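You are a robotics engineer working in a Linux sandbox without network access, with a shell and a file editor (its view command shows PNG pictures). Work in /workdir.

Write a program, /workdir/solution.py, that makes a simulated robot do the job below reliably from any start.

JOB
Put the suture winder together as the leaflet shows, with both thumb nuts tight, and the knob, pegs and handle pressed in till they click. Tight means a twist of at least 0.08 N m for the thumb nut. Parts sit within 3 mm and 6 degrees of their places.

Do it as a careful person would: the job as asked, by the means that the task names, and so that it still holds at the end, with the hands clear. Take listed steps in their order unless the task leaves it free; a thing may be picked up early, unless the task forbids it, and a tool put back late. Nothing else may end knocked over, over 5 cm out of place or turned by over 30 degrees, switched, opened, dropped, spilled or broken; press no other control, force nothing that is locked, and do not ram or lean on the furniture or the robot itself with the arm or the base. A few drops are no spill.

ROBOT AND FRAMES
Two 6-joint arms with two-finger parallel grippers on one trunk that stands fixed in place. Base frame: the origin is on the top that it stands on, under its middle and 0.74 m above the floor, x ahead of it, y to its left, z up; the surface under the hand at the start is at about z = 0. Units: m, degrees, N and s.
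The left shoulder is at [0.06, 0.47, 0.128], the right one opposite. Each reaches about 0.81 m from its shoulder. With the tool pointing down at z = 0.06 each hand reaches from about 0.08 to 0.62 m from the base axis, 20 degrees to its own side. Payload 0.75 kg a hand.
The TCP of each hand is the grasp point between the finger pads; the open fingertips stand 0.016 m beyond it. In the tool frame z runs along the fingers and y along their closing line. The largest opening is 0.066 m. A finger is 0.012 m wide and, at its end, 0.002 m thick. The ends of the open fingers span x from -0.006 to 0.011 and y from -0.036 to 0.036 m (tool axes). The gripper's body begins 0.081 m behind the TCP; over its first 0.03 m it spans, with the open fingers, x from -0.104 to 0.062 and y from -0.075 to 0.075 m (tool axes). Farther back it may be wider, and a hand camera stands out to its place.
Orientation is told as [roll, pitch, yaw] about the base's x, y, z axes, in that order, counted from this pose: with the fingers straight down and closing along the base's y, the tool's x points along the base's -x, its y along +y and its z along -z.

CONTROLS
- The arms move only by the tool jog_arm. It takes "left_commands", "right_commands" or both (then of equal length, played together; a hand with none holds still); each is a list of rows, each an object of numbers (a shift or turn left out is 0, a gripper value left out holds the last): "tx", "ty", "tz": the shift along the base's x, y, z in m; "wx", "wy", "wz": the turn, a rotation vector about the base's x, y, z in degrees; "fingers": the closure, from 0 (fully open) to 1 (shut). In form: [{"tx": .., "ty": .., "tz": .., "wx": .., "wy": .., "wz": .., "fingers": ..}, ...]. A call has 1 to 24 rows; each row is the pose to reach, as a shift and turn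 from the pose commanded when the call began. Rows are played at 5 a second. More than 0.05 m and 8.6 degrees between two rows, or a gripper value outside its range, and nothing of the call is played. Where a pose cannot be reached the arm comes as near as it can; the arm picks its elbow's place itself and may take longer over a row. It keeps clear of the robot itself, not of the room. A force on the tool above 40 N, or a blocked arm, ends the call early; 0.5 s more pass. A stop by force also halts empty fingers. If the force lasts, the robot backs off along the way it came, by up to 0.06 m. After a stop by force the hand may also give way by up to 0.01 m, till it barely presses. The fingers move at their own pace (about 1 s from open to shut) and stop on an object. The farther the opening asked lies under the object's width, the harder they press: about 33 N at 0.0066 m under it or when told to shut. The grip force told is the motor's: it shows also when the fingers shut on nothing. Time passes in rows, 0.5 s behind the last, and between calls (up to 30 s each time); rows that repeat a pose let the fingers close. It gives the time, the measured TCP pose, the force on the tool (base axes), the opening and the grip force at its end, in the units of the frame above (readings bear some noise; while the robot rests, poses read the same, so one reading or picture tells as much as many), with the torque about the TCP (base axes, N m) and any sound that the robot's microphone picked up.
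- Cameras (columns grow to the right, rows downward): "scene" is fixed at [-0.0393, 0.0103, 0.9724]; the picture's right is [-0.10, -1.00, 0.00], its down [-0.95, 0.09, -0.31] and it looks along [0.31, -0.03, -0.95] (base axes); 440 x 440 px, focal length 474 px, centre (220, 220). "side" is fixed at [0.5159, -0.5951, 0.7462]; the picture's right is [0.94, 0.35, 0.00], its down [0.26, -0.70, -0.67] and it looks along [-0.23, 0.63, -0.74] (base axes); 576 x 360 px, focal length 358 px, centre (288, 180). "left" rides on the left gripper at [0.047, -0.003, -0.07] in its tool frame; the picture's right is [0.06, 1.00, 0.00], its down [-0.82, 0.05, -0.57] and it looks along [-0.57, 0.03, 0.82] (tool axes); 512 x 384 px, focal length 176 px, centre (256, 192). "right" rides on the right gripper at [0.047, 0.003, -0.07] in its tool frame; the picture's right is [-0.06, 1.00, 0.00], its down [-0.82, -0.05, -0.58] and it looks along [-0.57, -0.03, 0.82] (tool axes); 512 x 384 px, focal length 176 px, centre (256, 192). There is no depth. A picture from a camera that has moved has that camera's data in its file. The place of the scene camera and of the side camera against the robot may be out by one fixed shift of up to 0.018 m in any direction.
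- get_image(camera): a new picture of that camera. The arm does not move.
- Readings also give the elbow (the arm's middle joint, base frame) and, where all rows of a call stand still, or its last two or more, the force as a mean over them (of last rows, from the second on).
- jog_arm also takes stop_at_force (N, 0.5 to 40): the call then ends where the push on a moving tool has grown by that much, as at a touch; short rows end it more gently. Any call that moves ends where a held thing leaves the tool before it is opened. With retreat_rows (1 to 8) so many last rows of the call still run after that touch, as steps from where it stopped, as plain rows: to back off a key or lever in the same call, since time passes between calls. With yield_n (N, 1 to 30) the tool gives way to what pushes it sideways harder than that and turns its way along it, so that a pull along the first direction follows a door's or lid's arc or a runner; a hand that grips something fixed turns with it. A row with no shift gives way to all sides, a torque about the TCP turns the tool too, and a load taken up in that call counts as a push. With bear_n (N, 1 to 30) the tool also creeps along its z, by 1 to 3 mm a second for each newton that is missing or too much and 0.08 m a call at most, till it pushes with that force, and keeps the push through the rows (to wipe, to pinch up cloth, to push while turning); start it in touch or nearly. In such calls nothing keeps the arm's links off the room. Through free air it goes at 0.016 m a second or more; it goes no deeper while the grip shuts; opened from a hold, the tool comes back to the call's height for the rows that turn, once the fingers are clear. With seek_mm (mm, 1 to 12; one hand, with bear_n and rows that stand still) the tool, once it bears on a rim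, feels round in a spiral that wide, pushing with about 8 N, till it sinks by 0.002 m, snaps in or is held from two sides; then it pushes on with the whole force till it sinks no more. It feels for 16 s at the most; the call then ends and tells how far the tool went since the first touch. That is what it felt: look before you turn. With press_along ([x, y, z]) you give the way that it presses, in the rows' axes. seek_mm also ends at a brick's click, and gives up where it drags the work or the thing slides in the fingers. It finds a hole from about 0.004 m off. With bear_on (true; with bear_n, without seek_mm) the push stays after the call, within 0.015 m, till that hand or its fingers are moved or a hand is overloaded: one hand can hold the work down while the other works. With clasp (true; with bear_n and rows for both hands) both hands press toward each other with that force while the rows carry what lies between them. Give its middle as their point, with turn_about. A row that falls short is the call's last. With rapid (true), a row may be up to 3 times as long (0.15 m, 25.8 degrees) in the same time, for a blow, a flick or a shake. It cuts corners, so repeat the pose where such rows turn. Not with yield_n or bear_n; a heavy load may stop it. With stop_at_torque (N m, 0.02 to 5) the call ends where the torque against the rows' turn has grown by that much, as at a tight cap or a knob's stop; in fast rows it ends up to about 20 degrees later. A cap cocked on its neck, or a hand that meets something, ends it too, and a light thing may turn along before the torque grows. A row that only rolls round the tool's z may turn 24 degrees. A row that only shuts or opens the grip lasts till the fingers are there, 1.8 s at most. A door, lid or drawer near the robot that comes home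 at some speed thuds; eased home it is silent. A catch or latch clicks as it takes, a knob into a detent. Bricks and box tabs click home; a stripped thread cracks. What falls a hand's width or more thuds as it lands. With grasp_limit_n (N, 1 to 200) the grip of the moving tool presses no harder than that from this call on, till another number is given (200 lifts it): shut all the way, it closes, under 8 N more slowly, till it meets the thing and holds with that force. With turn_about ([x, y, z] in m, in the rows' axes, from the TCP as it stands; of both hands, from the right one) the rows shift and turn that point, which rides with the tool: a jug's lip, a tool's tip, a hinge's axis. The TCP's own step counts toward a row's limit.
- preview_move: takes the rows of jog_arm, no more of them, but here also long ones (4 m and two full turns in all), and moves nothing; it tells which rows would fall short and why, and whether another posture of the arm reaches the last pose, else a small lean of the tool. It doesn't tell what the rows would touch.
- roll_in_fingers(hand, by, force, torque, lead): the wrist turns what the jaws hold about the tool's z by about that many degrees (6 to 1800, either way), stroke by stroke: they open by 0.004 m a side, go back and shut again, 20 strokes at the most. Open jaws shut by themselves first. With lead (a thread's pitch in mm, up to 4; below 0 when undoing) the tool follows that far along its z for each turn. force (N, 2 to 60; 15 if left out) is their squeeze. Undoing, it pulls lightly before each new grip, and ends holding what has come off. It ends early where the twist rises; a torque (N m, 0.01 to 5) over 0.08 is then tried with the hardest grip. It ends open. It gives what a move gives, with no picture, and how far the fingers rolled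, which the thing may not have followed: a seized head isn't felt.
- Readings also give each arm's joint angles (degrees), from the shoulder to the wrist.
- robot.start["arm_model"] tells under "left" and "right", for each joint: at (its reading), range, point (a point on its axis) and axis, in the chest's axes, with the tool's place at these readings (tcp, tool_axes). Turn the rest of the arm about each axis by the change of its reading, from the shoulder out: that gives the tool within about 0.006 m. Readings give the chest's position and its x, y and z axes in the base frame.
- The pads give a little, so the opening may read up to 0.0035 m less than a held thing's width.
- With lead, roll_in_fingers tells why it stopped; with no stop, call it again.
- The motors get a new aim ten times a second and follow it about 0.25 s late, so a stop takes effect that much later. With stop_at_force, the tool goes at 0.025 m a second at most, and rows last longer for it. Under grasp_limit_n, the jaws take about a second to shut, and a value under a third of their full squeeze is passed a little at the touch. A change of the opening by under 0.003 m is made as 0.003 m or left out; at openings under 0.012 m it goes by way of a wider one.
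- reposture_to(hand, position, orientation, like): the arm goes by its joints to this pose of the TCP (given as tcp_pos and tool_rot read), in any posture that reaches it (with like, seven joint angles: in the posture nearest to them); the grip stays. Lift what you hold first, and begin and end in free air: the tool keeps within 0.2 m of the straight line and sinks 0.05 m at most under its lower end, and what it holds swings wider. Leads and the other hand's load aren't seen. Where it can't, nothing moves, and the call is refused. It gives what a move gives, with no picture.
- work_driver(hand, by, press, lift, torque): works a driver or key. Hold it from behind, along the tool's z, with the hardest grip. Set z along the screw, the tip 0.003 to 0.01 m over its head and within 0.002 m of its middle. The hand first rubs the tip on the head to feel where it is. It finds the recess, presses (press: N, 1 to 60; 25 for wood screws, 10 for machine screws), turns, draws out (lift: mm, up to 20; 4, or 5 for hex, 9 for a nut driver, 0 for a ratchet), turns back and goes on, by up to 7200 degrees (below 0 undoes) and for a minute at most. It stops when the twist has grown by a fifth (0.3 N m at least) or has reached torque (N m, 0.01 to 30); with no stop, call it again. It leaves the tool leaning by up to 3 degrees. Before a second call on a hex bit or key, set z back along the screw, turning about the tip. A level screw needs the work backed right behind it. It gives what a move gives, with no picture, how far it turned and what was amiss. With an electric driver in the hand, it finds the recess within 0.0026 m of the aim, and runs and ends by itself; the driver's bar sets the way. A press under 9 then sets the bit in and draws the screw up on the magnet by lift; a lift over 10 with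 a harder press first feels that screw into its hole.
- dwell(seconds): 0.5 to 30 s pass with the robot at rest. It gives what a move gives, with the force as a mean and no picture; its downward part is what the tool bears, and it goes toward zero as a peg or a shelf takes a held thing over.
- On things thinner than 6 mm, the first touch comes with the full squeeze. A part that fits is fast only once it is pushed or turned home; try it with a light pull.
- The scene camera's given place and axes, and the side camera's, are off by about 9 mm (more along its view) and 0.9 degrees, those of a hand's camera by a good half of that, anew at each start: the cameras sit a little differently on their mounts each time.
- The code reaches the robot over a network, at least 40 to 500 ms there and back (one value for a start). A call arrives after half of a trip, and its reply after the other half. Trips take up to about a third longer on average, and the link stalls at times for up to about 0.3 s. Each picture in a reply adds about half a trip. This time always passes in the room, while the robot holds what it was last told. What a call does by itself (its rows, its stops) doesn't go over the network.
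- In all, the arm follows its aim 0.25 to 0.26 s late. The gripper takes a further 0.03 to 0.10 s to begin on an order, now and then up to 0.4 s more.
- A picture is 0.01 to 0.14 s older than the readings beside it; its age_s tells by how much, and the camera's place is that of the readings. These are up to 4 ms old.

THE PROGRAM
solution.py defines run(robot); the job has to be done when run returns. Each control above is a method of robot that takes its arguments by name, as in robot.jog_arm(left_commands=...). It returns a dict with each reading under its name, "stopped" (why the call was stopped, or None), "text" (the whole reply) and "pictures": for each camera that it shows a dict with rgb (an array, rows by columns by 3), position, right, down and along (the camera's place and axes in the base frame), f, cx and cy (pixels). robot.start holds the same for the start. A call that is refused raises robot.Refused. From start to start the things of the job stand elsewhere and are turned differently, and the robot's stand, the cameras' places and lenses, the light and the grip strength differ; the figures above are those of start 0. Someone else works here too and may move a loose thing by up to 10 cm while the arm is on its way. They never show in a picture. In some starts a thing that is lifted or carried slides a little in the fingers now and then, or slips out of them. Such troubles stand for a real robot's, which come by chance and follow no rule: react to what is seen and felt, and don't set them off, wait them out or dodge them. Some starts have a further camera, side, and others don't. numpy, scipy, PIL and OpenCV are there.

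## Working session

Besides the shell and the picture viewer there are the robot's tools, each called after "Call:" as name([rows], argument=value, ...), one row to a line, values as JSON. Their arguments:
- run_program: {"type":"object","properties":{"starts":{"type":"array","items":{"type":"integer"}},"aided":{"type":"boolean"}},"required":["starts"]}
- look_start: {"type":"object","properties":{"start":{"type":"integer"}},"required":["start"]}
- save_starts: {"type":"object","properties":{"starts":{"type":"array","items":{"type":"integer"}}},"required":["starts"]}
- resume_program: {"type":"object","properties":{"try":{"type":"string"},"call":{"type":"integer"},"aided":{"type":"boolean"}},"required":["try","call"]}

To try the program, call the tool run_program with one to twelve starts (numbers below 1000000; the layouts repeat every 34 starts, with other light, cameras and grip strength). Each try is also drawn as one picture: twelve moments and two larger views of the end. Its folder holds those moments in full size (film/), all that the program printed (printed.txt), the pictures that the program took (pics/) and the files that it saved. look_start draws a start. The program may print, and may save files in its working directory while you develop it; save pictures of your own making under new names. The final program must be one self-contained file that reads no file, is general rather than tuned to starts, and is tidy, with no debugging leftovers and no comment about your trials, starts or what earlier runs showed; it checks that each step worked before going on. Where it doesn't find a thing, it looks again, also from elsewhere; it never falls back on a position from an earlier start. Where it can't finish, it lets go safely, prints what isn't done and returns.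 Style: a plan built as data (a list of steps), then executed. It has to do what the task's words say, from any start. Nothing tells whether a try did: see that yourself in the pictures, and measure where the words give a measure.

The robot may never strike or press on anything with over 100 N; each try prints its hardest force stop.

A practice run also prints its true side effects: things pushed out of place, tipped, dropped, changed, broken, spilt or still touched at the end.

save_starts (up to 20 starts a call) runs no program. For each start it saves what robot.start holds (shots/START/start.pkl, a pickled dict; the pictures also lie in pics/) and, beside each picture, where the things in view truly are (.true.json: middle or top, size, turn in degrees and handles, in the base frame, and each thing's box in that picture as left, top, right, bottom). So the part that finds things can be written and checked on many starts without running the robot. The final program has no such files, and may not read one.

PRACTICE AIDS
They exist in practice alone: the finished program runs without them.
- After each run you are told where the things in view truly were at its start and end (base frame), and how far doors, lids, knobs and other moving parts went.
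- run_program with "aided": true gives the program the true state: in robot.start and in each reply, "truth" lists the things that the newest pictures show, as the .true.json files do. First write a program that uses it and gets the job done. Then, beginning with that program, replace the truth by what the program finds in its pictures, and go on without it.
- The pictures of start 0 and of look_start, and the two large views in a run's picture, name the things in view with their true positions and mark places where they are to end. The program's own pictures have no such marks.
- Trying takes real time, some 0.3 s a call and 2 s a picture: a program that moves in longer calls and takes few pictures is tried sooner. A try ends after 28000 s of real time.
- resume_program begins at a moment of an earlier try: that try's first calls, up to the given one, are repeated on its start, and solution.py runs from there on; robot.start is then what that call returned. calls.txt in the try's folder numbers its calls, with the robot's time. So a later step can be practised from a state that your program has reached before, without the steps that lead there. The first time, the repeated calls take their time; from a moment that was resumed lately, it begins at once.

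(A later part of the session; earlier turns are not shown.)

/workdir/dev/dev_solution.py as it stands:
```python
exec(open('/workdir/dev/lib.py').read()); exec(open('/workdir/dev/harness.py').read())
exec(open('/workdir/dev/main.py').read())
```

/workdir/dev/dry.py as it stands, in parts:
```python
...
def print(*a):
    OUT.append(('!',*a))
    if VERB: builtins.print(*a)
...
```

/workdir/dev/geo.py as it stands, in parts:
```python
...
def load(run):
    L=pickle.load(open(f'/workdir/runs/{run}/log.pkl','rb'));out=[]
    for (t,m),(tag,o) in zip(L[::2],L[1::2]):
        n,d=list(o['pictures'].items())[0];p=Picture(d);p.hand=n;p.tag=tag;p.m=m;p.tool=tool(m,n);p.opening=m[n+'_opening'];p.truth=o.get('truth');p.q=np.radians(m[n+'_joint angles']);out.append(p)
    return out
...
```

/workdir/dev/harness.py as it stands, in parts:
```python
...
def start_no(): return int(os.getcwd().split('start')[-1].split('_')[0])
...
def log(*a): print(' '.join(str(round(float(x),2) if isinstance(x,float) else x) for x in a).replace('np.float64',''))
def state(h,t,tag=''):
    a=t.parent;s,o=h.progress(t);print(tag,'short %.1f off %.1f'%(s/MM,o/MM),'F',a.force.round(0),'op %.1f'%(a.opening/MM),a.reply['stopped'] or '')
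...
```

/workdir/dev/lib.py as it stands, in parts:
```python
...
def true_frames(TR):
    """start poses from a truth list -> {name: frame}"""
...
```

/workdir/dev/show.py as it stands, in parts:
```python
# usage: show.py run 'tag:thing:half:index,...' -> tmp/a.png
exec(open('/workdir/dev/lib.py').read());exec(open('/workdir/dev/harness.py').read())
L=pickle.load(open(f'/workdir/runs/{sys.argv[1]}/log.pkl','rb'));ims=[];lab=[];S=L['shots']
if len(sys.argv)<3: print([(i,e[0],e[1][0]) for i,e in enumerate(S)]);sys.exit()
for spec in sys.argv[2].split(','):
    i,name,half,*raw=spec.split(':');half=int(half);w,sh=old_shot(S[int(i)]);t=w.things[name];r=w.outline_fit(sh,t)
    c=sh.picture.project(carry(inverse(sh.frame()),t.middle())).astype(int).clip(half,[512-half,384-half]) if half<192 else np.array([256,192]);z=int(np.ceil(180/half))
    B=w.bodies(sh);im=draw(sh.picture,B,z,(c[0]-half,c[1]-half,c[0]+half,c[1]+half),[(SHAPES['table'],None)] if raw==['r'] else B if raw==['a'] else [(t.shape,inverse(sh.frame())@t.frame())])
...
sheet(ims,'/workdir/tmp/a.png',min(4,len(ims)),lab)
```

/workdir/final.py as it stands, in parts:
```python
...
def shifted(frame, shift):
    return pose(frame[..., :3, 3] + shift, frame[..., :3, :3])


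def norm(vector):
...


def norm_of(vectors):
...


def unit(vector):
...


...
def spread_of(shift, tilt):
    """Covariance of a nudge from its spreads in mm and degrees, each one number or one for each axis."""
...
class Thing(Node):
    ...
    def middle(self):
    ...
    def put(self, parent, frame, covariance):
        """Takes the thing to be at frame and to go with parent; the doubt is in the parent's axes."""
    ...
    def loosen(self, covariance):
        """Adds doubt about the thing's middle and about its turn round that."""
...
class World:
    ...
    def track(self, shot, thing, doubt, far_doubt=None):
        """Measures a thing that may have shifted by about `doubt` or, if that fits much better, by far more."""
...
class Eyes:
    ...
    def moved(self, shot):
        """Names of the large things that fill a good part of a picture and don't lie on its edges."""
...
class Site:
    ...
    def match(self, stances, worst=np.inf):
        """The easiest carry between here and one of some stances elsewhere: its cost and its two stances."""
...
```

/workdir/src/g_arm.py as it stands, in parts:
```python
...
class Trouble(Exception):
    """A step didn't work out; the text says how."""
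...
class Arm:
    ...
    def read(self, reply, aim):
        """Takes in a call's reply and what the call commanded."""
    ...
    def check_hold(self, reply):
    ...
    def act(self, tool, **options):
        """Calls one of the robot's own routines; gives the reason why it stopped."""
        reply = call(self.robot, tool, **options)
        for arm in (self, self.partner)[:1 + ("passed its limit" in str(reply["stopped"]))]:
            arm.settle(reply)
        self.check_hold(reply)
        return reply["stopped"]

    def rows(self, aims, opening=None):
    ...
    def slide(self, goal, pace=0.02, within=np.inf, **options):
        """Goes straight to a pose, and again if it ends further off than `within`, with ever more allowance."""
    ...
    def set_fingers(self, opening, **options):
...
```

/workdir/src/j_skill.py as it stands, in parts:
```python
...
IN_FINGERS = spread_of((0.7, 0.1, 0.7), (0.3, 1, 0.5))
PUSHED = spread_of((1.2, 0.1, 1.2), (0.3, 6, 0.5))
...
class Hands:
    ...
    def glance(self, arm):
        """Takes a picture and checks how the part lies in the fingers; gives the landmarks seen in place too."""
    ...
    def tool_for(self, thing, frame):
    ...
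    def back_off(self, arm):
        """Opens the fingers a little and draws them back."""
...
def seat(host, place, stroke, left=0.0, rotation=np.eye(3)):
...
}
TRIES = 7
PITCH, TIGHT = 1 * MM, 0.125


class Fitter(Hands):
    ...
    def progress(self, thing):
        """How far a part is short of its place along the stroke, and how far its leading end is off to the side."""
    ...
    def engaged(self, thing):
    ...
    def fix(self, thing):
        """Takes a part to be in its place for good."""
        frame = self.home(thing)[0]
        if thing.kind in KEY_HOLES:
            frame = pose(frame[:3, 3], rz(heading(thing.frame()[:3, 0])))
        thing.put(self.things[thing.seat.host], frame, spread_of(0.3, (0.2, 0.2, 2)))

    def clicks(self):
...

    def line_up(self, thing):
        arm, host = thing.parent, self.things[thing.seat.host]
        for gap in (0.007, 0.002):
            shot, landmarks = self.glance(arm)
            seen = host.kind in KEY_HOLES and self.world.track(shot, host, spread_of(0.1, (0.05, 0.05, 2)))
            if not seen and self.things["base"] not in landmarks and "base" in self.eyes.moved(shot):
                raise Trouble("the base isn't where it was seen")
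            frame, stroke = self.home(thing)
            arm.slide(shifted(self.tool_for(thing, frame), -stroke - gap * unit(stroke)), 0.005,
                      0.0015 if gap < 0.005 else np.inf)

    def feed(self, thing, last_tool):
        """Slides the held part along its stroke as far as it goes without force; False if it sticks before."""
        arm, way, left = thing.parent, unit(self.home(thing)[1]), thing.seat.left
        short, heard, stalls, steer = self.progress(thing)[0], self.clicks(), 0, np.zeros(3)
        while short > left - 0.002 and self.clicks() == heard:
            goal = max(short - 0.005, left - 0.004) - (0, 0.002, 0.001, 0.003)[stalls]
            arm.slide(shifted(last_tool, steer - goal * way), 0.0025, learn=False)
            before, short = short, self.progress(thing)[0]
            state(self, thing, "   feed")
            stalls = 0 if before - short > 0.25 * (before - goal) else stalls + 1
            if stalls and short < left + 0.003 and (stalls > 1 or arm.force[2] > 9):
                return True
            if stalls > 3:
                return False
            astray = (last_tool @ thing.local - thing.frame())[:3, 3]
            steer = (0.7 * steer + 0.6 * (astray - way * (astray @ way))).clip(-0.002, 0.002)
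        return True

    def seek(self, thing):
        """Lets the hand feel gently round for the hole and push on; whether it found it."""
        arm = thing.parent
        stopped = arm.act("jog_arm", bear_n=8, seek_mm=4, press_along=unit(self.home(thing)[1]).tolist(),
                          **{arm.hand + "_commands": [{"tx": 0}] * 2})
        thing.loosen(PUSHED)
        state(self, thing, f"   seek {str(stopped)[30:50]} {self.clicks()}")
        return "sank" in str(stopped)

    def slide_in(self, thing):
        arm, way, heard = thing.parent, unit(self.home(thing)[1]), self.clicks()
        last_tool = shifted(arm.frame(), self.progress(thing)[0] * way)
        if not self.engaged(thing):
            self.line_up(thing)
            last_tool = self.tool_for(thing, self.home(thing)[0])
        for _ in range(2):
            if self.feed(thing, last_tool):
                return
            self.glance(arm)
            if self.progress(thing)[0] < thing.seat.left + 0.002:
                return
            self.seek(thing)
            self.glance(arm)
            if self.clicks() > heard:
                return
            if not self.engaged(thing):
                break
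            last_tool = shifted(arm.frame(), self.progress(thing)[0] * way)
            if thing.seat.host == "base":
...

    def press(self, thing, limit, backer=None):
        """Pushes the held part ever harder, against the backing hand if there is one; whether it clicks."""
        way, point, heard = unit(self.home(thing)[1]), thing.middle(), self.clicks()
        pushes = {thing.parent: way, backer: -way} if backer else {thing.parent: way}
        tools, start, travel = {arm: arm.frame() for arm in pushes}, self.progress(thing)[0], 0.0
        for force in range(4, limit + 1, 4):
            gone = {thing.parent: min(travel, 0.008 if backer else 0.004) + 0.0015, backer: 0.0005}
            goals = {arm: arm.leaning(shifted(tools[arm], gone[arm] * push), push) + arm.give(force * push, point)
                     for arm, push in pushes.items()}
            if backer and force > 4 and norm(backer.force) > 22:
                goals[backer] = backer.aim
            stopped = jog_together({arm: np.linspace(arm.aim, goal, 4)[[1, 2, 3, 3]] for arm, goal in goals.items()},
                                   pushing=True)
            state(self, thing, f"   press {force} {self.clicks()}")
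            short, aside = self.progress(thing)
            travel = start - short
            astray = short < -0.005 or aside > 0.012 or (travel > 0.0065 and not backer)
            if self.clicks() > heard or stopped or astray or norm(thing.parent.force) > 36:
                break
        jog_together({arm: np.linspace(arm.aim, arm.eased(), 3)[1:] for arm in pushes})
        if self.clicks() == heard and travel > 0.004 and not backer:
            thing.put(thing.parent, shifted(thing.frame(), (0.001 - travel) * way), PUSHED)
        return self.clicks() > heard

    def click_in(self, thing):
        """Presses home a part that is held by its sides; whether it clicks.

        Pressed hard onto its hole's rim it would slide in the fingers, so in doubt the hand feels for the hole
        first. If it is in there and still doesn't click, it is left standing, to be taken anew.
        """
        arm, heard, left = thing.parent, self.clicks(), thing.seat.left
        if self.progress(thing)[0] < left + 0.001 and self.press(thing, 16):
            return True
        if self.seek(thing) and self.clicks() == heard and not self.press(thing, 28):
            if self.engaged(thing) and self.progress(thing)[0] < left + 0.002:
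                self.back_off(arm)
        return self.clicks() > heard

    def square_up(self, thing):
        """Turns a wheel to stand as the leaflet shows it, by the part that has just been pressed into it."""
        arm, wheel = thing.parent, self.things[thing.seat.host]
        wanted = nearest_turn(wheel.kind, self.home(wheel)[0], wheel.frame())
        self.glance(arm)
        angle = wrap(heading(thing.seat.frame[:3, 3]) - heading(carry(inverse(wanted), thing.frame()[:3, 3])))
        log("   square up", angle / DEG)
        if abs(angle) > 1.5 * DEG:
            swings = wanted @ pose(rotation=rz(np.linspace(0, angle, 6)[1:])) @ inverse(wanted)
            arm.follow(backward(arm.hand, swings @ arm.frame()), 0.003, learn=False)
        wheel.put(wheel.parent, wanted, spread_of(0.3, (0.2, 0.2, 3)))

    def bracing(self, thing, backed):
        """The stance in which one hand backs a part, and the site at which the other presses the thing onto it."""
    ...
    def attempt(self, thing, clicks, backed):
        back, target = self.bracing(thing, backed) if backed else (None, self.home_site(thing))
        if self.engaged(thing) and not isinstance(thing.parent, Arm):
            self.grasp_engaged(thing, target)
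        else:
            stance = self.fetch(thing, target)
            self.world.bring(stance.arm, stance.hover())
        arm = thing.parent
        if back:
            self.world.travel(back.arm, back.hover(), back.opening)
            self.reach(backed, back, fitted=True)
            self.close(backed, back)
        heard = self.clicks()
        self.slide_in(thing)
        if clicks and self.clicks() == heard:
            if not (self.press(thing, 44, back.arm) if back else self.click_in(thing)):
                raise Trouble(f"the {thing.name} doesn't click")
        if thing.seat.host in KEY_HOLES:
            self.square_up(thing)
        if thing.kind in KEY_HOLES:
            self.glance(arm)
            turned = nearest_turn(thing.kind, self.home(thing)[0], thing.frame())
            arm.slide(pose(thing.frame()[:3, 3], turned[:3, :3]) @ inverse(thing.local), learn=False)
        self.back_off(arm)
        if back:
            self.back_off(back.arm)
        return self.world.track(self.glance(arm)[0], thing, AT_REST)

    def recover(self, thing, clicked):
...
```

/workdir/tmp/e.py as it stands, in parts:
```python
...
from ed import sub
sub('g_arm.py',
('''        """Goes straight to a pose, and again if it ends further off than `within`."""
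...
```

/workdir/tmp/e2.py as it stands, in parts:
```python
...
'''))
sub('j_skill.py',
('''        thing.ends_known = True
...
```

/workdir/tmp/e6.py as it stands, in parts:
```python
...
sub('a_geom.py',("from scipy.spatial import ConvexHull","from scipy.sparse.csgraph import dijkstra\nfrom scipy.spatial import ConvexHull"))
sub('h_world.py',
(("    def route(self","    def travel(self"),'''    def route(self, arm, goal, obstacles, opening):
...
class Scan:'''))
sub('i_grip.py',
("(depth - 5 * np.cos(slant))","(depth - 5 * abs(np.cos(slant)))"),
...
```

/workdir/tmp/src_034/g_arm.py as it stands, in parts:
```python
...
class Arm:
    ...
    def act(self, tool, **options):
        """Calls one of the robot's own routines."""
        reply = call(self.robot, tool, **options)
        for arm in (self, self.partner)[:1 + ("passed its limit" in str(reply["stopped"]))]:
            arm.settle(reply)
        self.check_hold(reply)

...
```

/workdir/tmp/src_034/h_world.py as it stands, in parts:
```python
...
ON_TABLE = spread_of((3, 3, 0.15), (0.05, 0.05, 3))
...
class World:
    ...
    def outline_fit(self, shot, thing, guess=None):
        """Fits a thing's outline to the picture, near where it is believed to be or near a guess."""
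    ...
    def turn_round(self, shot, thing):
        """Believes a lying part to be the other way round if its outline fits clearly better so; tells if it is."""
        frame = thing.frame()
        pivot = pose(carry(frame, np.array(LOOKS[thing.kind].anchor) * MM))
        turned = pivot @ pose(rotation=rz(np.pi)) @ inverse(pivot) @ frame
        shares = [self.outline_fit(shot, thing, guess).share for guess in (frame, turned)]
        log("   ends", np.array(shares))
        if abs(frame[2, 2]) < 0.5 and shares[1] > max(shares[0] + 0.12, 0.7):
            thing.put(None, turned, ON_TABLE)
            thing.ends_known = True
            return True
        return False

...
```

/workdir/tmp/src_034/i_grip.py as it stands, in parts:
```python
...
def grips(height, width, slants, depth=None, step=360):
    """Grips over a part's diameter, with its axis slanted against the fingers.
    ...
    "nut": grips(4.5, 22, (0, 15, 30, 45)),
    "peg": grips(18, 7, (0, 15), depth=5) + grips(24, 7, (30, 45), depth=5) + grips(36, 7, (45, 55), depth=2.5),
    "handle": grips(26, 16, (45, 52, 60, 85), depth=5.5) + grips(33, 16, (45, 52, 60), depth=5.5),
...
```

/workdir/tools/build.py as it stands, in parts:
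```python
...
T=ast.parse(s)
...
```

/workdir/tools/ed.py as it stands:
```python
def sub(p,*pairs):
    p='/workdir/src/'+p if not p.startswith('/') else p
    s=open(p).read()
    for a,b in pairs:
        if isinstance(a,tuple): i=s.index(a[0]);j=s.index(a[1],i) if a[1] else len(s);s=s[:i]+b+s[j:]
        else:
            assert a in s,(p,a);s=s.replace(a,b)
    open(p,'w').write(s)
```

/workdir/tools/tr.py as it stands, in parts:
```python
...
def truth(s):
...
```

```bash
cd /workdir && cat > tmp/e1.py <<'E'
import sys;sys.path.insert(0,'tools')
from ed import sub
sub('j_skill.py',
 (("    def line_up(self, thing):","    def feed(self"),'''    def line_up(self, thing, offset=0.0):
        """Brings the held part before its stroke unless it is on its way; gives the tool's pose at the stroke's end."""
        arm, host = thing.parent, self.things[thing.seat.host]
        if self.engaged(thing):
            return shifted(arm.frame(), self.progress(thing)[0] * unit(self.home(thing)[1]))
        for gap in (0.007, 0.002):
            shot, landmarks = self.glance(arm)
            seen = host.kind in KEY_HOLES and self.world.track(shot, host, spread_of(0.1, (0.05, 0.05, 2)))
            if not seen and self.things["base"] not in landmarks and "base" in self.eyes.moved(shot):
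                raise Trouble("the base isn't where it was seen")
            frame, stroke = self.home(thing)
            last_tool = shifted(self.tool_for(thing, frame), offset)
            arm.slide(shifted(last_tool, -stroke - gap * unit(stroke)), 0.005, 0.0015 if gap < 0.005 else np.inf)
        return last_tool

'''),
 (("    def seek(self, thing):","    def press(self"),'''    def seek(self, thing):
        """Lets the hand feel gently round for the hole and push on."""
        arm = thing.parent
        arm.act("jog_arm", bear_n=8, seek_mm=4, press_along=unit(self.home(thing)[1]).tolist(),
                **{arm.hand + "_commands": [{"tx": 0}] * 2})
        thing.loosen(PUSHED)
        state(self, thing, f"   seek {self.clicks()}")

    def slide_in(self, thing):
        """Slides the held part on its way; where it sticks, the hand feels for the hole."""
        arm, heard, last_tool = thing.parent, self.clicks(), self.line_up(thing)
        for _ in range(2):
            if self.feed(thing, last_tool):
                return
            self.glance(arm)
            if self.progress(thing)[0] < thing.seat.left + 0.002:
                return
            self.seek(thing)
            self.glance(arm)
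            if self.clicks() > heard:
                return
            if not self.engaged(thing):
                break
            last_tool = self.tool_for(thing, self.home(thing)[0])
        if not (self.engaged(thing) and self.feed(thing, last_tool)):
            raise Trouble(f"the {thing.name} sticks")

'''),
 (("        if self.clicks() == heard and travel > 0.004 and not backer:","    def square_up(self"),'''        return self.clicks() > heard

    def click_in(self, thing):
        """Presses a pin into its hole in a wheel; whether it clicks.

        Where it lands beside the hole, the touch tells how far it stands out of the fingers; it is lifted and set
        down where the hole is then most likely to be. If it is in and doesn't click, it is left to be taken anew.
        """
        arm, heard, steer = thing.parent, self.clicks(), np.zeros(3)
        chances = np.exp(-0.5 * (norm_of(PECKS) / 0.0018) ** 2)
        for number in range(8):
            aim = PECKS[chances.argmax()]
            log("   peck", aim / MM, steer / MM)
            deep = self.feed(thing, self.line_up(thing, aim + steer))
            landed = (thing.frame() - self.home(thing)[0])[:3, 3]
            if self.clicks() > heard or (deep and self.press(thing, 28)):
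                thing.put(arm, shifted(thing.frame(), -aim), IN_FINGERS)
                return True
            short = self.progress(thing)[0]
            if number and deep and short > landed[2] - 0.003:
                self.back_off(arm)
                break
            thing.put(arm, shifted(thing.frame(), (norm(thing.seat.stroke) - short) * EZ), PUSHED)
            arm.slide(shifted(arm.frame(), 0.009 * EZ), 0.005, learn=False)
            chances *= 1 - 0.8 * np.exp(-(norm_of(PECKS[:, :2] - landed[:2]) / 0.0013) ** 2)
            steer[:2] = (steer + 0.5 * (aim - landed))[:2].clip(-0.002, 0.002)
        return False

'''),
 (("        heard = self.clicks()\n        self.slide_in(thing)","        if thing.kind in KEY_HOLES:\n            self.glance(arm)"),'''        if thing.seat.host in KEY_HOLES:
            clicked = self.click_in(thing)
        else:
            heard = self.clicks()
            self.slide_in(thing)
            clicked = clicks and (self.clicks() > heard or self.press(thing, 44, back.arm))
        if clicks and not clicked:
            raise Trouble(f"the {thing.name} doesn't click")
        if thing.seat.host in KEY_HOLES:
            self.square_up(thing)
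'''),
 ("TRIES = 7\n","TRIES = 7\nPECKS = np.mgrid[-5:5.1:0.5, -5:5.1:0.5, 0:1].reshape(3, -1).T * MM\n"),
)
sub('g_arm.py',('''"""Calls one of the robot's own routines; gives the reason why it stopped."""''','''"""Calls one of the robot's own routines."""'''),('''        self.check_hold(reply)
        return reply["stopped"]
''','''        self.check_hold(reply)
'''))
sub('i_grip.py',('grips(18, 7, (0, 15), depth=5) + grips(24, 7, (30, 45), depth=5)','grips(22, 7, (0, 15), depth=5) + grips(26, 7, (30, 45), depth=5)'))
E
python3 tmp/e1.py && cat > dev/opts.py <<'E'
# fault injection by start number
FAULTS=eval(open('/workdir/dev/faults.txt').read()).get(start_no(),{})
if 'only' in FAULTS: PLAN=tuple(p for p in PLAN if p[1] in FAULTS['only'] and p[0]=='mount')
def drop(self,thing):
    arm=thing.parent;print('The fault: dropping',thing.name,(thing.middle()/MM).round());arm.set_fingers(min(arm.opening+12*MM,FULL_OPENING));arm.check_hold({'stopped':'left the tool'})
_pick=Hands.pick_up
def pick(self,thing,stance):
    _pick(self,thing,stance)
    if FAULTS.get(thing.name)=='lift':
        del FAULTS[thing.name];stance.arm.slide(shifted(stance.arm.frame(),[.004,.008,0]));drop(self,thing)
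Hands.pick_up=pick
BIAS={}
_home=Fitter.home
def home(self,thing):
    f,s=_home(self,thing);return shifted(f,BIAS.get(thing.name,np.zeros(3))),s
Fitter.home=home
_line=Fitter.line_up
def line(self,thing,offset=0.0):
    f=FAULTS.pop(thing.name,'') if FAULTS.get(thing.name)!='lift' else ''
    if f=='hover':
        a=thing.parent;a.slide(shifted(a.frame(),[-.008,-.008,.012]));drop(self,thing)
    if isinstance(f,tuple):
        ang=np.random.default_rng(start_no()+len(thing.name)).uniform(0,6.3);BIAS[thing.name]=rz(ang)@[f[0]*MM,0,0];log('fault',thing.name,BIAS[thing.name]/MM,f[1])
    out=_line(self,thing,offset)
    if isinstance(f,tuple):
        thing.put(thing.parent,shifted(thing.frame(),-f[1]*MM*EZ),IN_FINGERS);out=shifted(out,f[1]*MM*EZ)
    return out
Fitter.line_up=line
_sq=Fitter.square_up
def sq(self,thing): BIAS.pop(thing.name,0);_sq(self,thing)
Fitter.square_up=sq
E
python3 - <<'E'
only=('winding wheel','crank wheel','handle','first peg','second peg')
F={1:[(2.5,0),(2.5,0),(2.5,4)],2:[(3,0),(0,-4),(3,0)],3:[(2.5,4),(3,0),(2.5,-3)],7:[(0,-4),(2.5,4),(2,0)],8:[(3,0),(3.5,0),(0,4)],42:[(2.5,0),(2.5,0),(2.5,4)]}
open('/workdir/dev/faults.txt','w').write(repr({s:{'only':only,**dict(zip(only[2:],v))} for s,v in F.items()}))
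E
python3 dev/show.py 037_start1 | cut -c1-100; grep -n "ends\|^==\|Mishap" runs/037_start1/dev.txt | cut -c1-120 | head -30; python3 - <<'E'
import pickle
L=pickle.load(open('/workdir/runs/037_start1/log.pkl','rb'))
print([(i,s[1][0],s[5]['n'],bool(s[5]['arms'][s[1]]['held'])) for i,s in enumerate(L['shots']) if 'handle' in s[0]][:30])
E
```

```text
[(0, '', 'l'), (1, '', 'l'), (2, '', 'l'), (3, '', 'l'), (4, '', 'l'), (5, '', 'r'), (6, '', 'r'), (
23:== mount winding wheel call 56 shot 20 t 129 real 107
47:== mount crank wheel call 91 shot 28 t 183 real 138
70:== mount handle call 120 shot 36 t 220 real 163
77:   ends [0.78 0.71]
79:   ends [0.89 0.85]
89:   ends [1.   0.68]
91:   ends [0.75 0.96]
92:Mishap with the handle: the handle lies the other way round.
98:   ends [0.7 0.9]
99:Mishap with the handle: the handle lies the other way round.
105:   ends [1.   0.96]
107:   ends [0.74 0.96]
108:Mishap with the handle: the handle lies the other way round.
119:   ends [0 0]
120:Mishap with the handle: the handle isn't where it was seen.
131:Mishap with the handle: the handle is nowhere to be seen.
144:   ends [1.   0.93]
146:   ends [1.   0.96]
154:Mishap with the handle: the handle doesn't click.
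164:   ends [1.   0.96]
166:   ends [1.   0.96]
181:== mount first peg call 398 shot 128 t 866 real 608
199:== mount second peg call 427 shot 138 t 904 real 633
212:Mishap with the second peg: the second peg doesn't click.
217:Mishap with the second peg: the second peg isn't where it was seen.
222:Mishap with the second peg: no hand can take the second peg from where it lies to its place.
226:Mishap with the second peg: no hand can take the second peg from where it lies to its place.
238:Mishap with the second peg: the second peg is nowhere to be seen.
251:Mishap with the second peg: the second peg isn't where it was seen.
256:Mishap with the second peg: the second peg isn't where it was seen.
[(36, 'r', 122, False), (37, 'r', 124, False), (38, 'r', 126, False), (39, 'r', 128, False), (40, 'r', 130, False), (41, 'r', 134, True), (42, 'r', 138, True), (43, 'r', 146, False), (44, 'r', 150, False), (45, 'r', 152, False), (46, 'r', 156, False), (47, 'r', 158, False), (48, 'r', 161, False), (49, 'r', 164, False), (50, 'r', 168, False), (51, 'r', 170, False), (52, 'r', 172, False), (53, 'r', 175, False), (54, 'r', 177, False), (55, 'r', 181, False), (56, 'r', 183, False), (57, 'r', 185, False), (58, 'r', 188, False), (59, 'r', 191, False), (60, 'r', 195, False), (61, 'r', 197, False), (62, 'r', 200, False), (63, 'r', 205, False), (64, 'r', 207, False), (65, 'r', 209, False)]
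```

```bash
cd /workdir && sed -n 86,112p runs/037_start1/dev.txt | cut -c1-130; python3 dev/show.py 037_start1 '44:handle:50:r,45:handle:50:r,48:handle:50:r,52:handle:50:r,44:handle:50,45:handle:50,48:handle:50,52:handle:50' 2>&1 | tail -3; grep -h "ends" runs/03[1-7]*/dev.txt | tr -d '[]' | awk '$3>$2-0.0{print $2,$3}' | tr '\n' '|' | cut -c1-1200
```

```text
  twins [1.69, 1.3]
   plan 2.25 right 
   reach 1.0 []
   ends [1.   0.68]
   reach 1.0 []
   ends [0.75 0.96]
Mishap with the handle: the handle lies the other way round.
   holes -6.0
find handle 1 [(1.66,[130,-85,8]),(1.54,[139,-85,8]),(1.26,[142,-85,8])]
  twins [1.64, 1.3]
   plan 5.96 right detour
   reach ((0.73), (0.72)) ['base']
   ends [0.7 0.9]
Mishap with the handle: the handle lies the other way round.
   holes -3.0
find handle 1 [(1.35,[131,-85,8]),(1.05,[131,-85,8]),(0.83,[257,336,8])]
  twins [1.05, 0.65]
   plan 2.17 right 
   reach 1.0 []
   ends [1.   0.96]
   reach 1.0 []
   ends [0.74 0.96]
Mishap with the handle: the handle lies the other way round.
   holes 0.0
find handle 1 [(0.61,[639,-512,8]),(0.61,[639,-512,8]),(0.6,[640,-520,8])]
find handle 3 [(1.07,[561,-545,8]),(0.63,[636,-513,8]),(0.36,[142,-85,8])]
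  twins [0.97, 0.94]
0.77 0.86|with the|with the|with the|with the|0.87 0.95|0.72 0.85|0.64 0.69|0.87 0.88|0.89 0.9|0.9 0.92|0.85 0.88|0.75 0.96|0.7 0.9|0.74 0.96|
```

View /workdir/tmp/a.png

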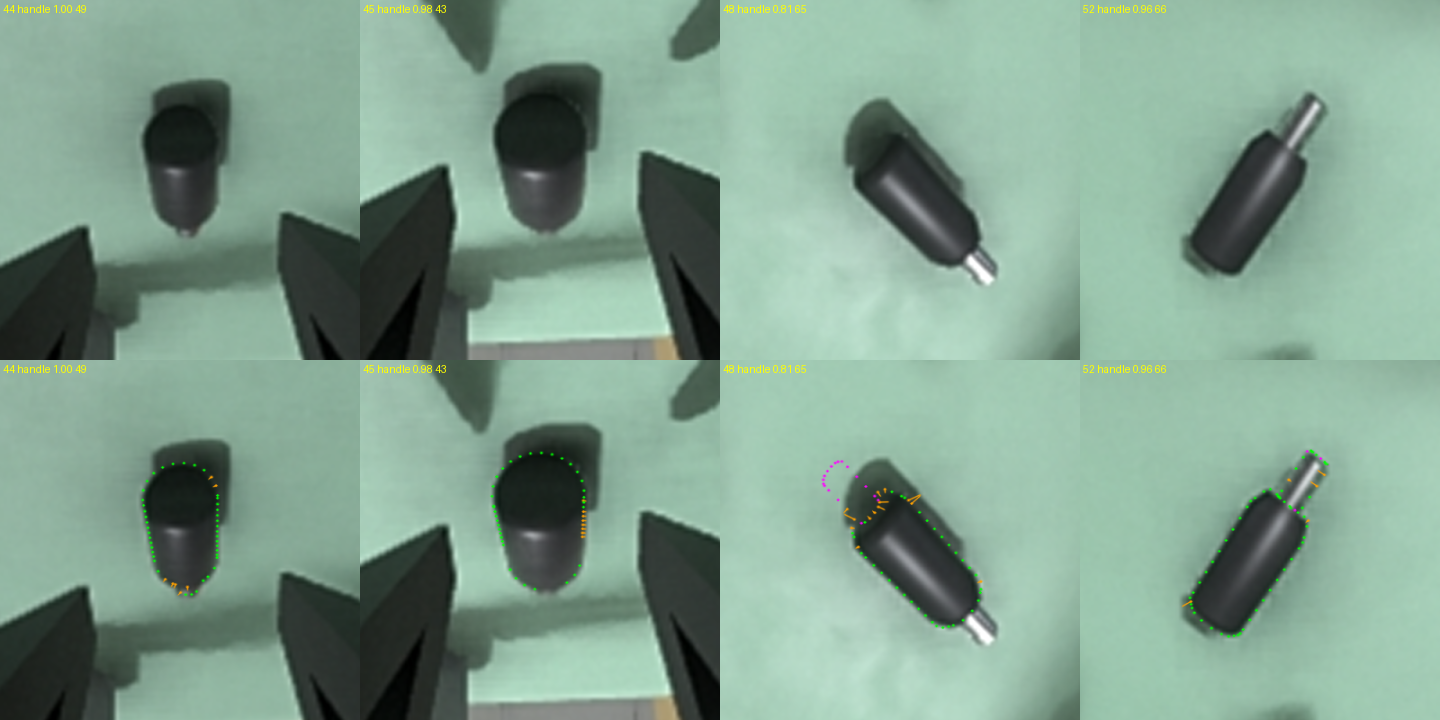

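```bash
cd /workdir && cat > tmp/e2.py <<'E'
import sys;sys.path.insert(0,'tools')
from ed import sub
sub('h_world.py',
 ('''        shares = [self.outline_fit(shot, thing, guess).share for guess in (frame, turned)]
''','''        *shares, share = [self.outline_fit(shot, thing, guess).share for guess in (None, frame, turned)]
'''),('np.array(shares))','np.array(shares), share)'),
 ('''shares[1] > max(shares[0] + 0.12, 0.7):
            thing.put(None, turned, ON_TABLE)
            thing.ends_known = True
''','''share > max(max(shares) + 0.12, 0.7):
            thing.put(None, turned, ON_TABLE)
            thing.ends_known, thing.letdowns = True, []
'''))
E
python3 tmp/e2.py; grep -n "WALLS" src/*.py | head; cat > tmp/range.py <<'E'
exec(open('/workdir/dev/lib.py').read())
P=[(n,*(T[:2,3]*1000).round()) for s in range(34) for n,T in true_frames(truth(s)).items() if n!='leaflet']
A=np.array([p[1:] for p in P]);print(A.min(0),A.max(0),np.percentile(abs(A[:,1]),[90,99]), np.hypot(*A.T).max())
E
python3 tmp/range.py; python3 tools/build.py | tail -5; cmp solution.py dev/dev_solution.py
```

```text
src/e_kin.py:101:    WALLS = np.array([(-0.36, -0.568), (0.715, 0.568)])
src/e_kin.py:111:        walls = np.minimum(middles[..., :2] - self.WALLS[0], self.WALLS[1] - middles[..., :2]).min(-1)
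src/h2_find.py:134:        self.grid = np.mgrid[tuple(slice(*span, self.CELL) for span in Obstacles.WALLS.T)].transpose(1, 2, 0)
[-246. -479.] [644. 394.] [342.  442.4] 703.8408911110522
unused def tighten
unused const _
undefined set() lines 2621
```

Call:
run_program(starts=[1,2,3,7,8,42])

```text
start 1: the program ran to its end; ended at 528 s after 321 calls; force stops 0; side effects: none; picture: runs/038_start1/film.png
truly, at the start (base frame, m): winder base middle [0.351, 0.006, 0.04], turned -98.0 degrees; yellow line reel middle [0.41, 0.369, 0.055], turned -49.0 degrees; reel axle middle [0.319, 0.392, 0.022], turned -169.0 degrees; guide roller middle [0.217, 0.171, 0.01], turned 59.0 degrees; winding wheel middle [0.122, 0.062, 0.014], turned 81.0 degrees; crank wheel middle [0.046, -0.157, 0.014], turned -132.0 degrees; axle knob middle [0.323, 0.317, 0.022], turned -178.0 degrees; thumb nut middle [0.175, -0.241, 0.006], turned -93.0 degrees; thumb nut middle [0.328, -0.405, 0.006], turned -163.0 degrees; winding peg middle [0.346, -0.204, 0.038], turned -107.0 degrees; winding peg middle [0.334, -0.247, 0.038], turned -107.0 degrees; crank handle middle [0.156, -0.147, 0.008], turned -154.0 degrees; peg block middle [0.333, -0.247, 0.009], turned -107.0 degrees; spool rest middle [0.37, 0.368, 0.017], turned -88.0 degrees; leaflet middle [0.583, 0.008, 0.133], turned -91.0 degrees
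truly, at the end (base frame, m): winder base middle [0.351, 0.006, 0.04], turned -98.0 degrees; yellow line reel middle [0.41, 0.369, 0.055], turned -49.0 degrees; reel axle middle [0.319, 0.392, 0.022], turned -169.0 degrees; guide roller middle [0.217, 0.171, 0.01], turned 59.0 degrees; winding wheel middle [0.313, -0.018, 0.032], turned -99.0 degrees; crank wheel middle [0.35, -0.086, 0.032], turned -97.0 degrees; axle knob middle [0.323, 0.317, 0.022], turned -178.0 degrees; thumb nut middle [0.175, -0.241, 0.006], turned -93.0 degrees; thumb nut middle [0.328, -0.405, 0.006], turned -163.0 degrees; winding peg middle [0.308, -0.046, 0.052], turned -42.0 degrees; winding peg middle [0.317, 0.01, 0.052], turned 118.0 degrees; crank handle middle [0.348, -0.111, 0.043], turned -45.0 degrees; spool rest middle [0.37, 0.368, 0.017], turned -88.0 degrees; peg block middle [0.331, -0.248, 0.009], turned -107.0 degrees
calls 321 shots 85 real 381 cpu 74

start 2: the program ran to its end; ended at 1033 s after 505 calls; force stops 0; side effects: none; picture: runs/038_start2/film.png
truly, at the start (base frame, m): winder base middle [0.314, -0.003, 0.04], turned -86.0 degrees; yellow line reel middle [0.328, 0.254, 0.055], turned -48.0 degrees; reel axle middle [0.237, 0.275, 0.022], turned -168.0 degrees; guide roller middle [0.155, 0.317, 0.01], turned 47.0 degrees; winding wheel middle [0.374, -0.419, 0.014], turned -110.0 degrees; crank wheel middle [0.063, -0.12, 0.014], turned -155.0 degrees; axle knob middle [0.242, 0.201, 0.022], turned -177.0 degrees; thumb nut middle [0.129, -0.252, 0.006], turned 11.0 degrees; thumb nut middle [0.581, -0.297, 0.006], turned -111.0 degrees; winding peg middle [0.41, -0.215, 0.038], turned -92.0 degrees; winding peg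 middle [0.408, -0.26, 0.038], turned -92.0 degrees; crank handle middle [0.218, -0.219, 0.008], turned -113.0 degrees; spool rest middle [0.288, 0.252, 0.017], turned -87.0 degrees; leaflet middle [0.532, 0.105, 0.133], turned -91.0 degrees; peg block middle [0.408, -0.26, 0.009], turned -92.0 degrees
truly, at the end (base frame, m): winder base middle [0.314, -0.003, 0.04], turned -86.0 degrees; yellow line reel middle [0.334, 0.245, 0.055], turned -179.0 degrees; reel axle middle [0.243, 0.269, 0.022], turned 143.0 degrees; guide roller middle [0.155, 0.317, 0.01], turned 47.0 degrees; winding wheel middle [0.281, -0.036, 0.032], turned 103.0 degrees; crank wheel middle [0.333, -0.094, 0.032], turned -83.0 degrees; axle knob middle [0.246, 0.195, 0.022], turned -179.0 degrees; thumb nut middle [0.129, -0.252, 0.006], turned 11.0 degrees; thumb nut middle [0.581, -0.297, 0.006], turned -111.0 degrees; winding peg middle [0.277, -0.006, 0.057], turned 77.0 degrees; winding peg middle [0.287, -0.065, 0.052], turned -19.0 degrees; crank handle middle [0.336, -0.119, 0.043], turned -56.0 degrees; spool rest middle [0.294, 0.245, 0.017], turned -89.0 degrees; peg block middle [0.408, -0.261, 0.009], turned -93.0 degrees
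Mishap with the second peg: the second peg doesn't click.
Mishap with the second peg: the fingers didn't shut squarely on the second peg.
Mishap with the second peg: the second peg isn't where it was seen.
Mishap with the second peg: the second peg isn't where it was seen.
Mishap with the second peg: the second peg isn't where it was seen.
Mishap with the second peg: the second peg isn't where it was seen.
Mishap with the second peg: the second peg isn't where it was seen.
Giving (dev goes on): the second peg won't go into its place
calls 505 shots 132 real 596 cpu 64

start 3: the program ran to its end; ended at 821 s after 530 calls; force stops 0; side effects: none; picture: runs/038_start3/film.png
truly, at the start (base frame, m): winder base middle [0.345, 0.009, 0.04], turned -85.0 degrees; yellow line reel middle [0.428, 0.32, 0.055], turned -55.0 degrees; reel axle middle [0.339, 0.351, 0.022], turned -175.0 degrees; guide roller middle [0.198, -0.123, 0.01], turned 66.0 degrees; winding wheel middle [0.453, -0.228, 0.014], turned -114.0 degrees; crank wheel middle [0.497, -0.383, 0.014], turned -15.0 degrees; axle knob middle [0.336, 0.277, 0.022], turned 176.0 degrees; thumb nut middle [0.118, -0.277, 0.006], turned -16.0 degrees; thumb nut middle [0.342, -0.224, 0.006], turned 110.0 degrees; winding peg middle [0.217, -0.191, 0.038], turned -63.0 degrees; winding peg middle [0.237, -0.231, 0.038], turned -63.0 degrees; crank handle middle [0.386, -0.359, 0.008], turned -80.0 degrees; peg block middle [0.237, -0.231, 0.009], turned -63.0 degrees; leaflet middle [0.633, -0.008, 0.133], turned -89.0 degrees; spool rest middle [0.388, 0.322, 0.017], turned -94.0 degrees
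truly, at the end (base frame, m): winder base middle [0.345, 0.009, 0.04], turned -85.0 degrees; yellow line reel middle [0.428, 0.32, 0.055], turned -55.0 degrees; reel axle middle [0.339, 0.351, 0.022], turned -175.0 degrees; guide roller middle [0.198, -0.123, 0.01], turned 66.0 degrees; winding wheel middle [0.313, -0.023, 0.032], turned 71.0 degrees; crank wheel middle [0.365, -0.081, 0.032], turned -88.0 degrees; axle knob middle [0.336, 0.277, 0.022], turned 176.0 degrees; thumb nut middle [0.118, -0.277, 0.006], turned -16.0 degrees; thumb nut middle [0.342, -0.224, 0.006], turned 110.0 degrees; winding peg middle [0.323, 0.004, 0.052], turned 134.0 degrees; winding peg middle [0.107, -0.084, 0.003], turned 100.0 degrees; crank handle middle [0.366, -0.106, 0.043], turned -69.0 degrees; spool rest middle [0.388, 0.322, 0.017], turned -94.0 degrees; peg block middle [0.234, -0.234, 0.009], turned -62.0 degrees
Mishap with the handle: the handle doesn't click.
Mishap with the second peg: the second peg doesn't click.
Mishap with the second peg: the second peg doesn't click.
Mishap with the second peg: there is no place to put the second peg down.
Mishap with the second peg: there is no place to put the second peg down.
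Mishap with the second peg: there is no place to put the second peg down.
Mishap with the second peg: there is no place to put the second peg down.
Mishap with the second peg: there is no place to put the second peg down.
Giving (dev goes on): the second peg won't go into its place
calls 530 shots 132 real 634 cpu 110

start 7: the program ran to its end; ended at 448 s after 230 calls; force stops 0; side effects: none; picture: runs/038_start7/film.png
truly, at the start (base frame, m): winder base middle [0.233, 0.009, 0.04], turned 169.0 degrees; yellow line reel middle [0.291, 0.284, 0.055], turned -31.0 degrees; reel axle middle [0.198, 0.277, 0.022], turned -151.0 degrees; guide roller middle [0.424, -0.024, 0.01], turned -88.0 degrees; winding wheel middle [0.564, -0.346, 0.014], turned 60.0 degrees; crank wheel middle [0.385, -0.425, 0.014], turned 135.0 degrees; axle knob middle [0.225, 0.207, 0.022], turned -160.0 degrees; thumb nut middle [0.275, -0.21, 0.006], turned 160.0 degrees; thumb nut middle [0.287, -0.159, 0.006], turned -104.0 degrees; winding peg middle [0.369, -0.172, 0.038], turned -79.0 degrees; winding peg middle [0.377, -0.216, 0.038], turned -79.0 degrees; crank handle middle [0.207, -0.279, 0.008], turned -136.0 degrees; peg block middle [0.377, -0.216, 0.009], turned -79.0 degrees; spool rest middle [0.254, 0.27, 0.017], turned -70.0 degrees; leaflet middle [0.611, -0.026, 0.133], turned -95.0 degrees
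truly, at the end (base frame, m): winder base middle [0.233, 0.009, 0.04], turned 169.0 degrees; yellow line reel middle [0.291, 0.284, 0.055], turned -31.0 degrees; reel axle middle [0.198, 0.277, 0.022], turned -151.0 degrees; guide roller middle [0.424, -0.024, 0.01], turned -88.0 degrees; winding wheel middle [0.211, 0.049, 0.032], turned -11.0 degrees; crank wheel middle [0.141, 0.016, 0.032], turned 169.0 degrees; axle knob middle [0.225, 0.207, 0.022], turned -160.0 degrees; thumb nut middle [0.275, -0.21, 0.006], turned 160.0 degrees; thumb nut middle [0.287, -0.159, 0.006], turned -104.0 degrees; winding peg middle [0.183, 0.054, 0.052], turned -112.0 degrees; winding peg middle [0.239, 0.043, 0.052], turned 6.0 degrees; crank handle middle [0.116, 0.02, 0.043], turned 3.0 degrees; spool rest middle [0.254, 0.27, 0.017], turned -70.0 degrees; peg block middle [0.376, -0.217, 0.009], turned -79.0 degrees
calls 230 shots 66 real 287 cpu 36

start 8: the program ran to its end; ended at 935 s after 546 calls; force stops 0; side effects: none; picture: runs/038_start8/film.png
truly, at the start (base frame, m): winder base middle [0.366, -0.032, 0.04], turned -89.0 degrees; yellow line reel middle [0.387, 0.235, 0.055], turned -62.0 degrees; reel axle middle [0.304, 0.278, 0.022], turned 178.0 degrees; guide roller middle [0.494, -0.061, 0.01], turned -45.0 degrees; winding wheel middle [0.441, -0.246, 0.014], turned -90.0 degrees; crank wheel middle [0.335, -0.284, 0.014], turned -68.0 degrees; axle knob middle [0.291, 0.204, 0.022], turned 169.0 degrees; thumb nut middle [0.148, -0.068, 0.006], turned -96.0 degrees; thumb nut middle [0.224, -0.106, 0.006], turned 72.0 degrees; winding peg middle [0.235, -0.216, 0.038], turned -102.0 degrees; winding peg middle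 [0.226, -0.26, 0.038], turned -102.0 degrees; crank handle middle [0.556, -0.414, 0.008], turned -30.0 degrees; spool rest middle [0.348, 0.243, 0.017], turned -101.0 degrees; peg block middle [0.226, -0.26, 0.009], turned -102.0 degrees; leaflet middle [0.633, -0.068, 0.133], turned -91.0 degrees
truly, at the end (base frame, m): winder base middle [0.366, -0.032, 0.04], turned -89.0 degrees; yellow line reel middle [0.387, 0.235, 0.055], turned -62.0 degrees; reel axle middle [0.304, 0.278, 0.022], turned 178.0 degrees; guide roller middle [0.494, -0.061, 0.01], turned -45.0 degrees; winding wheel middle [0.332, -0.063, 0.032], turned -90.0 degrees; crank wheel middle [0.379, -0.124, 0.032], turned -91.0 degrees; axle knob middle [0.291, 0.204, 0.022], turned 169.0 degrees; thumb nut middle [0.148, -0.068, 0.006], turned -96.0 degrees; thumb nut middle [0.224, -0.106, 0.006], turned 72.0 degrees; winding peg middle [0.332, -0.092, 0.052], turned -31.0 degrees; winding peg middle [0.206, -0.006, 0.004], turned -121.0 degrees; crank handle middle [0.379, -0.149, 0.043], turned -59.0 degrees; peg block middle [0.225, -0.262, 0.009], turned -102.0 degrees; spool rest middle [0.348, 0.243, 0.017], turned -101.0 degrees
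Mishap with the first peg: the first peg doesn't click.
Mishap with the first peg: the first peg doesn't click.
Mishap with the first peg: the first peg doesn't click.
Mishap with the first peg: there is no place to put the first peg down.
Mishap with the first peg: there is no place to put the first peg down.
Mishap with the first peg: there is no place to put the first peg down.
Mishap with the first peg: there is no place to put the first peg down.
Giving (dev goes on): the first peg won't go into its place
calls 546 shots 134 real 670 cpu 105

start 42: the program ran to its end; ended at 1131 s after 687 calls; force stops 0; side effects: none; picture: runs/038_start42/film.png
truly, at the start (base frame, m): winder base middle [0.366, -0.032, 0.04], turned -89.0 degrees; yellow line reel middle [0.387, 0.235, 0.055], turned -62.0 degrees; reel axle middle [0.304, 0.278, 0.022], turned 178.0 degrees; guide roller middle [0.494, -0.061, 0.01], turned -45.0 degrees; winding wheel middle [0.441, -0.246, 0.014], turned -90.0 degrees; crank wheel middle [0.335, -0.284, 0.014], turned -68.0 degrees; axle knob middle [0.291, 0.204, 0.022], turned 169.0 degrees; thumb nut middle [0.148, -0.068, 0.006], turned -96.0 degrees; thumb nut middle [0.224, -0.106, 0.006], turned 72.0 degrees; winding peg middle [0.235, -0.216, 0.038], turned -102.0 degrees; winding peg middle [0.226, -0.26, 0.038], turned -102.0 degrees; crank handle middle [0.556, -0.414, 0.008], turned -30.0 degrees; peg block middle [0.226, -0.26, 0.009], turned -102.0 degrees; spool rest middle [0.348, 0.243, 0.017], turned -101.0 degrees; leaflet middle [0.633, -0.068, 0.133], turned -91.0 degrees
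truly, at the end (base frame, m): winder base middle [0.366, -0.032, 0.04], turned -89.0 degrees; yellow line reel middle [0.387, 0.235, 0.055], turned -62.0 degrees; reel axle middle [0.304, 0.278, 0.022], turned 178.0 degrees; guide roller middle [0.494, -0.061, 0.01], turned -45.0 degrees; winding wheel middle [0.332, -0.062, 0.032], turned -86.0 degrees; crank wheel middle [0.38, -0.125, 0.032], turned -91.0 degrees; axle knob middle [0.291, 0.204, 0.022], turned 169.0 degrees; thumb nut middle [0.148, -0.068, 0.006], turned -96.0 degrees; thumb nut middle [0.224, -0.106, 0.006], turned 72.0 degrees; winding peg middle [0.226, -0.015, 0.004], turned 69.0 degrees; winding peg middle [0.333, -0.091, 0.052], turned 173.0 degrees; crank handle middle [0.379, -0.15, 0.043], turned -47.0 degrees; peg block middle [0.226, -0.261, 0.009], turned -102.0 degrees; spool rest middle [0.348, 0.243, 0.017], turned -101.0 degrees
Mishap with the first peg: the first peg doesn't click.
Mishap with the first peg: the first peg doesn't click.
Mishap with the first peg: the first peg doesn't click.
Mishap with the first peg: the first peg doesn't click.
Mishap with the first peg: there is no place to put the first peg down.
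Mishap with the first peg: there is no place to put the first peg down.
Mishap with the first peg: there is no place to put the first peg down.
Giving (dev goes on): the first peg won't go into its place
calls 687 shots 160 real 828 cpu 105
```

```bash
cd /workdir && cat > tmp/pk.py <<'E'
import re,sys
for r in sys.argv[1:]:
    cur=None;line=''
    for l in open(f'/workdir/runs/{r}/dev.txt'):
        if l.startswith('=='):
            cur=re.match(r'== mount (handle|first peg|second peg)',l)
            if cur: print(line);line=r[4:]+' '+l[9:40].strip()
        elif cur:
            m=re.match(r'\s+(feed|press|seek).*short (\S+) off (\S+) F \[(.*)\]',l)
            if m: line+=' %s%s/%d'%(m.group(1)[0],m.group(2),float(m.group(4).split()[-1]));off=m.group(3)
            elif l.startswith('Mishap'): line+=' MISHAP'
            elif l.startswith('fault'): line+=' FAULT'+l[l.index('['):].strip().replace('  ',' ')
            elif l.startswith('   peck'):
                print(line+(' off'+off if ' f' in line[-14:] or ' p' in line[-14:] else ''));line='    '+' '.join(l[7:].replace('0.  ]',']').replace('0. ]',']').split())
            elif 'square up' in l: line+=' sq'+l.split()[-1]
    print(line)
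E
python3 tmp/pk.py 038_start1 038_start2 038_start7 | cut -c1-170
```

```text
start1 handle call 121 shot 36 t 221 r
    [0. 0. 0.] [0. 0. 0.] FAULT[-1.75 -1.79 0. ] 0 f9.1/9 f9.0/11 f8.9/15 f8.9/13 f8.9/13 off0.8
    [-0.5 -1. ] [-0.2 -0.35 ] f8.9/6 f8.8/10 f8.8/12 f8.8/11 f8.8/12 off0.7
    [ 1. -1. 0.] [-0.09 -0.76 ] f9.4/6 f9.3/9 f9.3/13 f9.2/12 f9.1/14 off1.6
    [-1. 1.5 ] [-0.19 -0.79 ] f9.7/7 f9.7/8 f9.6/11 f9.6/11 f9.6/12 off1.8
    [-0.5 -2. ] [-0.12 -0.78 ] f9.3/5 f9.2/8 f9.2/11 f9.2/9 f9.3/10 off1.5
    [2. 1. 0.] [-0.42 -1.06 ] f9.5/6 f9.4/10 f9.3/12 f9.3/12 f7.6/6 off3.5
    [-2. -1. 0.] [-0.56 -1.85 ] f11.9/7 f11.7/11 f11.7/11 f11.7/13 off2.8
    [2. 0.5 ] [-0.43 -1.51 ] f9.5/6 f8.5/7 f8.0/9 f5.4/5 f4.8/4 f3.1/5 p0.8/6 p0.3/12 p-0.1/14 p-0.3/16 p-1.4/20 sq13.5
start1 first peg call 252 shot 65 t 43
    [0. 0. 0.] [0. 0. 0.] FAULT[ 2.42 -0.64 0. ] 0 f7.2/6 f4.5/10 f3.1/12 f2.9/11 p2.4/11 p-0.5/5 sq3.44
start1 second peg call 286 shot 75 t 4
    [0. 0. 0.] [0. 0. 0.] FAULT[1.72 1.81 0. ] 4 f4.6/9 f3.6/9 f2.6/9 p0.5/5 p-0.6/8 p-1.6/13 p-1.9/15 p-5.5/10 sq2.57

start2 handle call 122 shot 36 t 262 r
    [0. 0. 0.] [0. 0. 0.] FAULT[-1.41 2.65 0. ] 0 f9.4/5 f9.5/10 f9.4/11 f9.3/10 f9.3/12 off2.4
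    [0. 0. 0.] [-0.78 -0.86 ] f10.1/6 f10.0/8 f9.9/10 f9.8/9 f9.9/14 off1.7
    [-0.5 0. ] [-1.6 -0.98 ] f10.1/7 f9.9/9 f9.9/10 f9.9/10 f9.9/11 off1.5
    [ 0. -1. 0.] [-1.12 -1.19 ] f9.6/7 f9.6/9 f9.5/10 f9.5/10 f9.5/13 off0.7
    [-0.5 1.5 ] [-1.02 -1.34 ] f10.0/7 f9.9/10 f9.9/13 f9.8/10 f9.8/14 off2.1
    [ 1. -1.5 ] [-1.12 -1.61 ] f8.3/6 f4.4/4 f0.5/6 p0.2/7 p-0.2/13 p-0.9/11 sq11.78
start2 first peg call 213 shot 56 t 41
    [0. 0. 0.] [0. 0. 0.] FAULT[0. 0. 0.] -4 f12.3/4 f10.0/4 f6.9/10 f6.6/9 f6.5/13 f6.4/13 p6.2/12 p4.0/5 p2.5/11 sq-2.44
start2 second peg call 249 shot 66 t 4
    [0. 0. 0.] [0. 0. 0.] FAULT[-0.03 3.  0. ] 0 f11.3/10 f11.2/10 f11.2/9 f10.6/14 off1.8
    [ 0. -0.5 ] [ 0.17 -0.92 ] f7.3/3 f5.8/5 f3.3/9 f3.2/12 p2.8/12 p1.7/16 p1.6/12 p1.4/17 p0.3/16 p-3.0/16 p-5.4/13 off1.7
    [1.5 0. ] [ 0.23 -0.94 ] f13.4/13 f13.0/13 f12.6/14 f10.3/16 f10.2/10 f10.2/15 f10.1/15 f10.1/13 off2.6
    [1.5 0. ] [ 0.39 -2. ] f9.7/15 f8.9/17 f8.8/15 f8.8/14 off2.6
    [-1.5 0. ] [-0.15 -2. ] f10.0/13 f9.8/15 f9.8/15 f9.8/15 f9.7/15 off1.2
    [ 1. -1.5 ] [-0.35 -1.84 ] f5.5/5 f4.6/8 f3.8/14 p3.7/11 p3.6/15 p3.7/10 p3.6/18 p3.4/20 p2.0/18 p0.8/17 MISHAP MISHAP MISHAP MISHAP MISHAP MISHAP MISHAP

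start7 handle call 122 shot 36 t 250 r
    [0. 0. 0.] [0. 0. 0.] FAULT[0. 0. 0.] -4 f7.7/1 f2.5/5 f2.3/11 p2.2/10 p1.2/13 sq4.49
start7 first peg call 157 shot 46 t 31
    [0. 0. 0.] [0. 0. 0.] FAULT[-2.27 -1.04 0. ] 4 f1.9/6 f-0.6/9 p-1.2/9 p-2.2/6 p-2.6/16 p-6.3/12 sq1.44
start7 second peg call 193 shot 56 t 3
    [0. 0. 0.] [0. 0. 0.] FAULT[ 1.15 -1.64 0. ] 0 f6.2/7 f3.7/7 f3.5/4 f2.6/12 p2.4/10 p-1.7/10 sq-1.93
```

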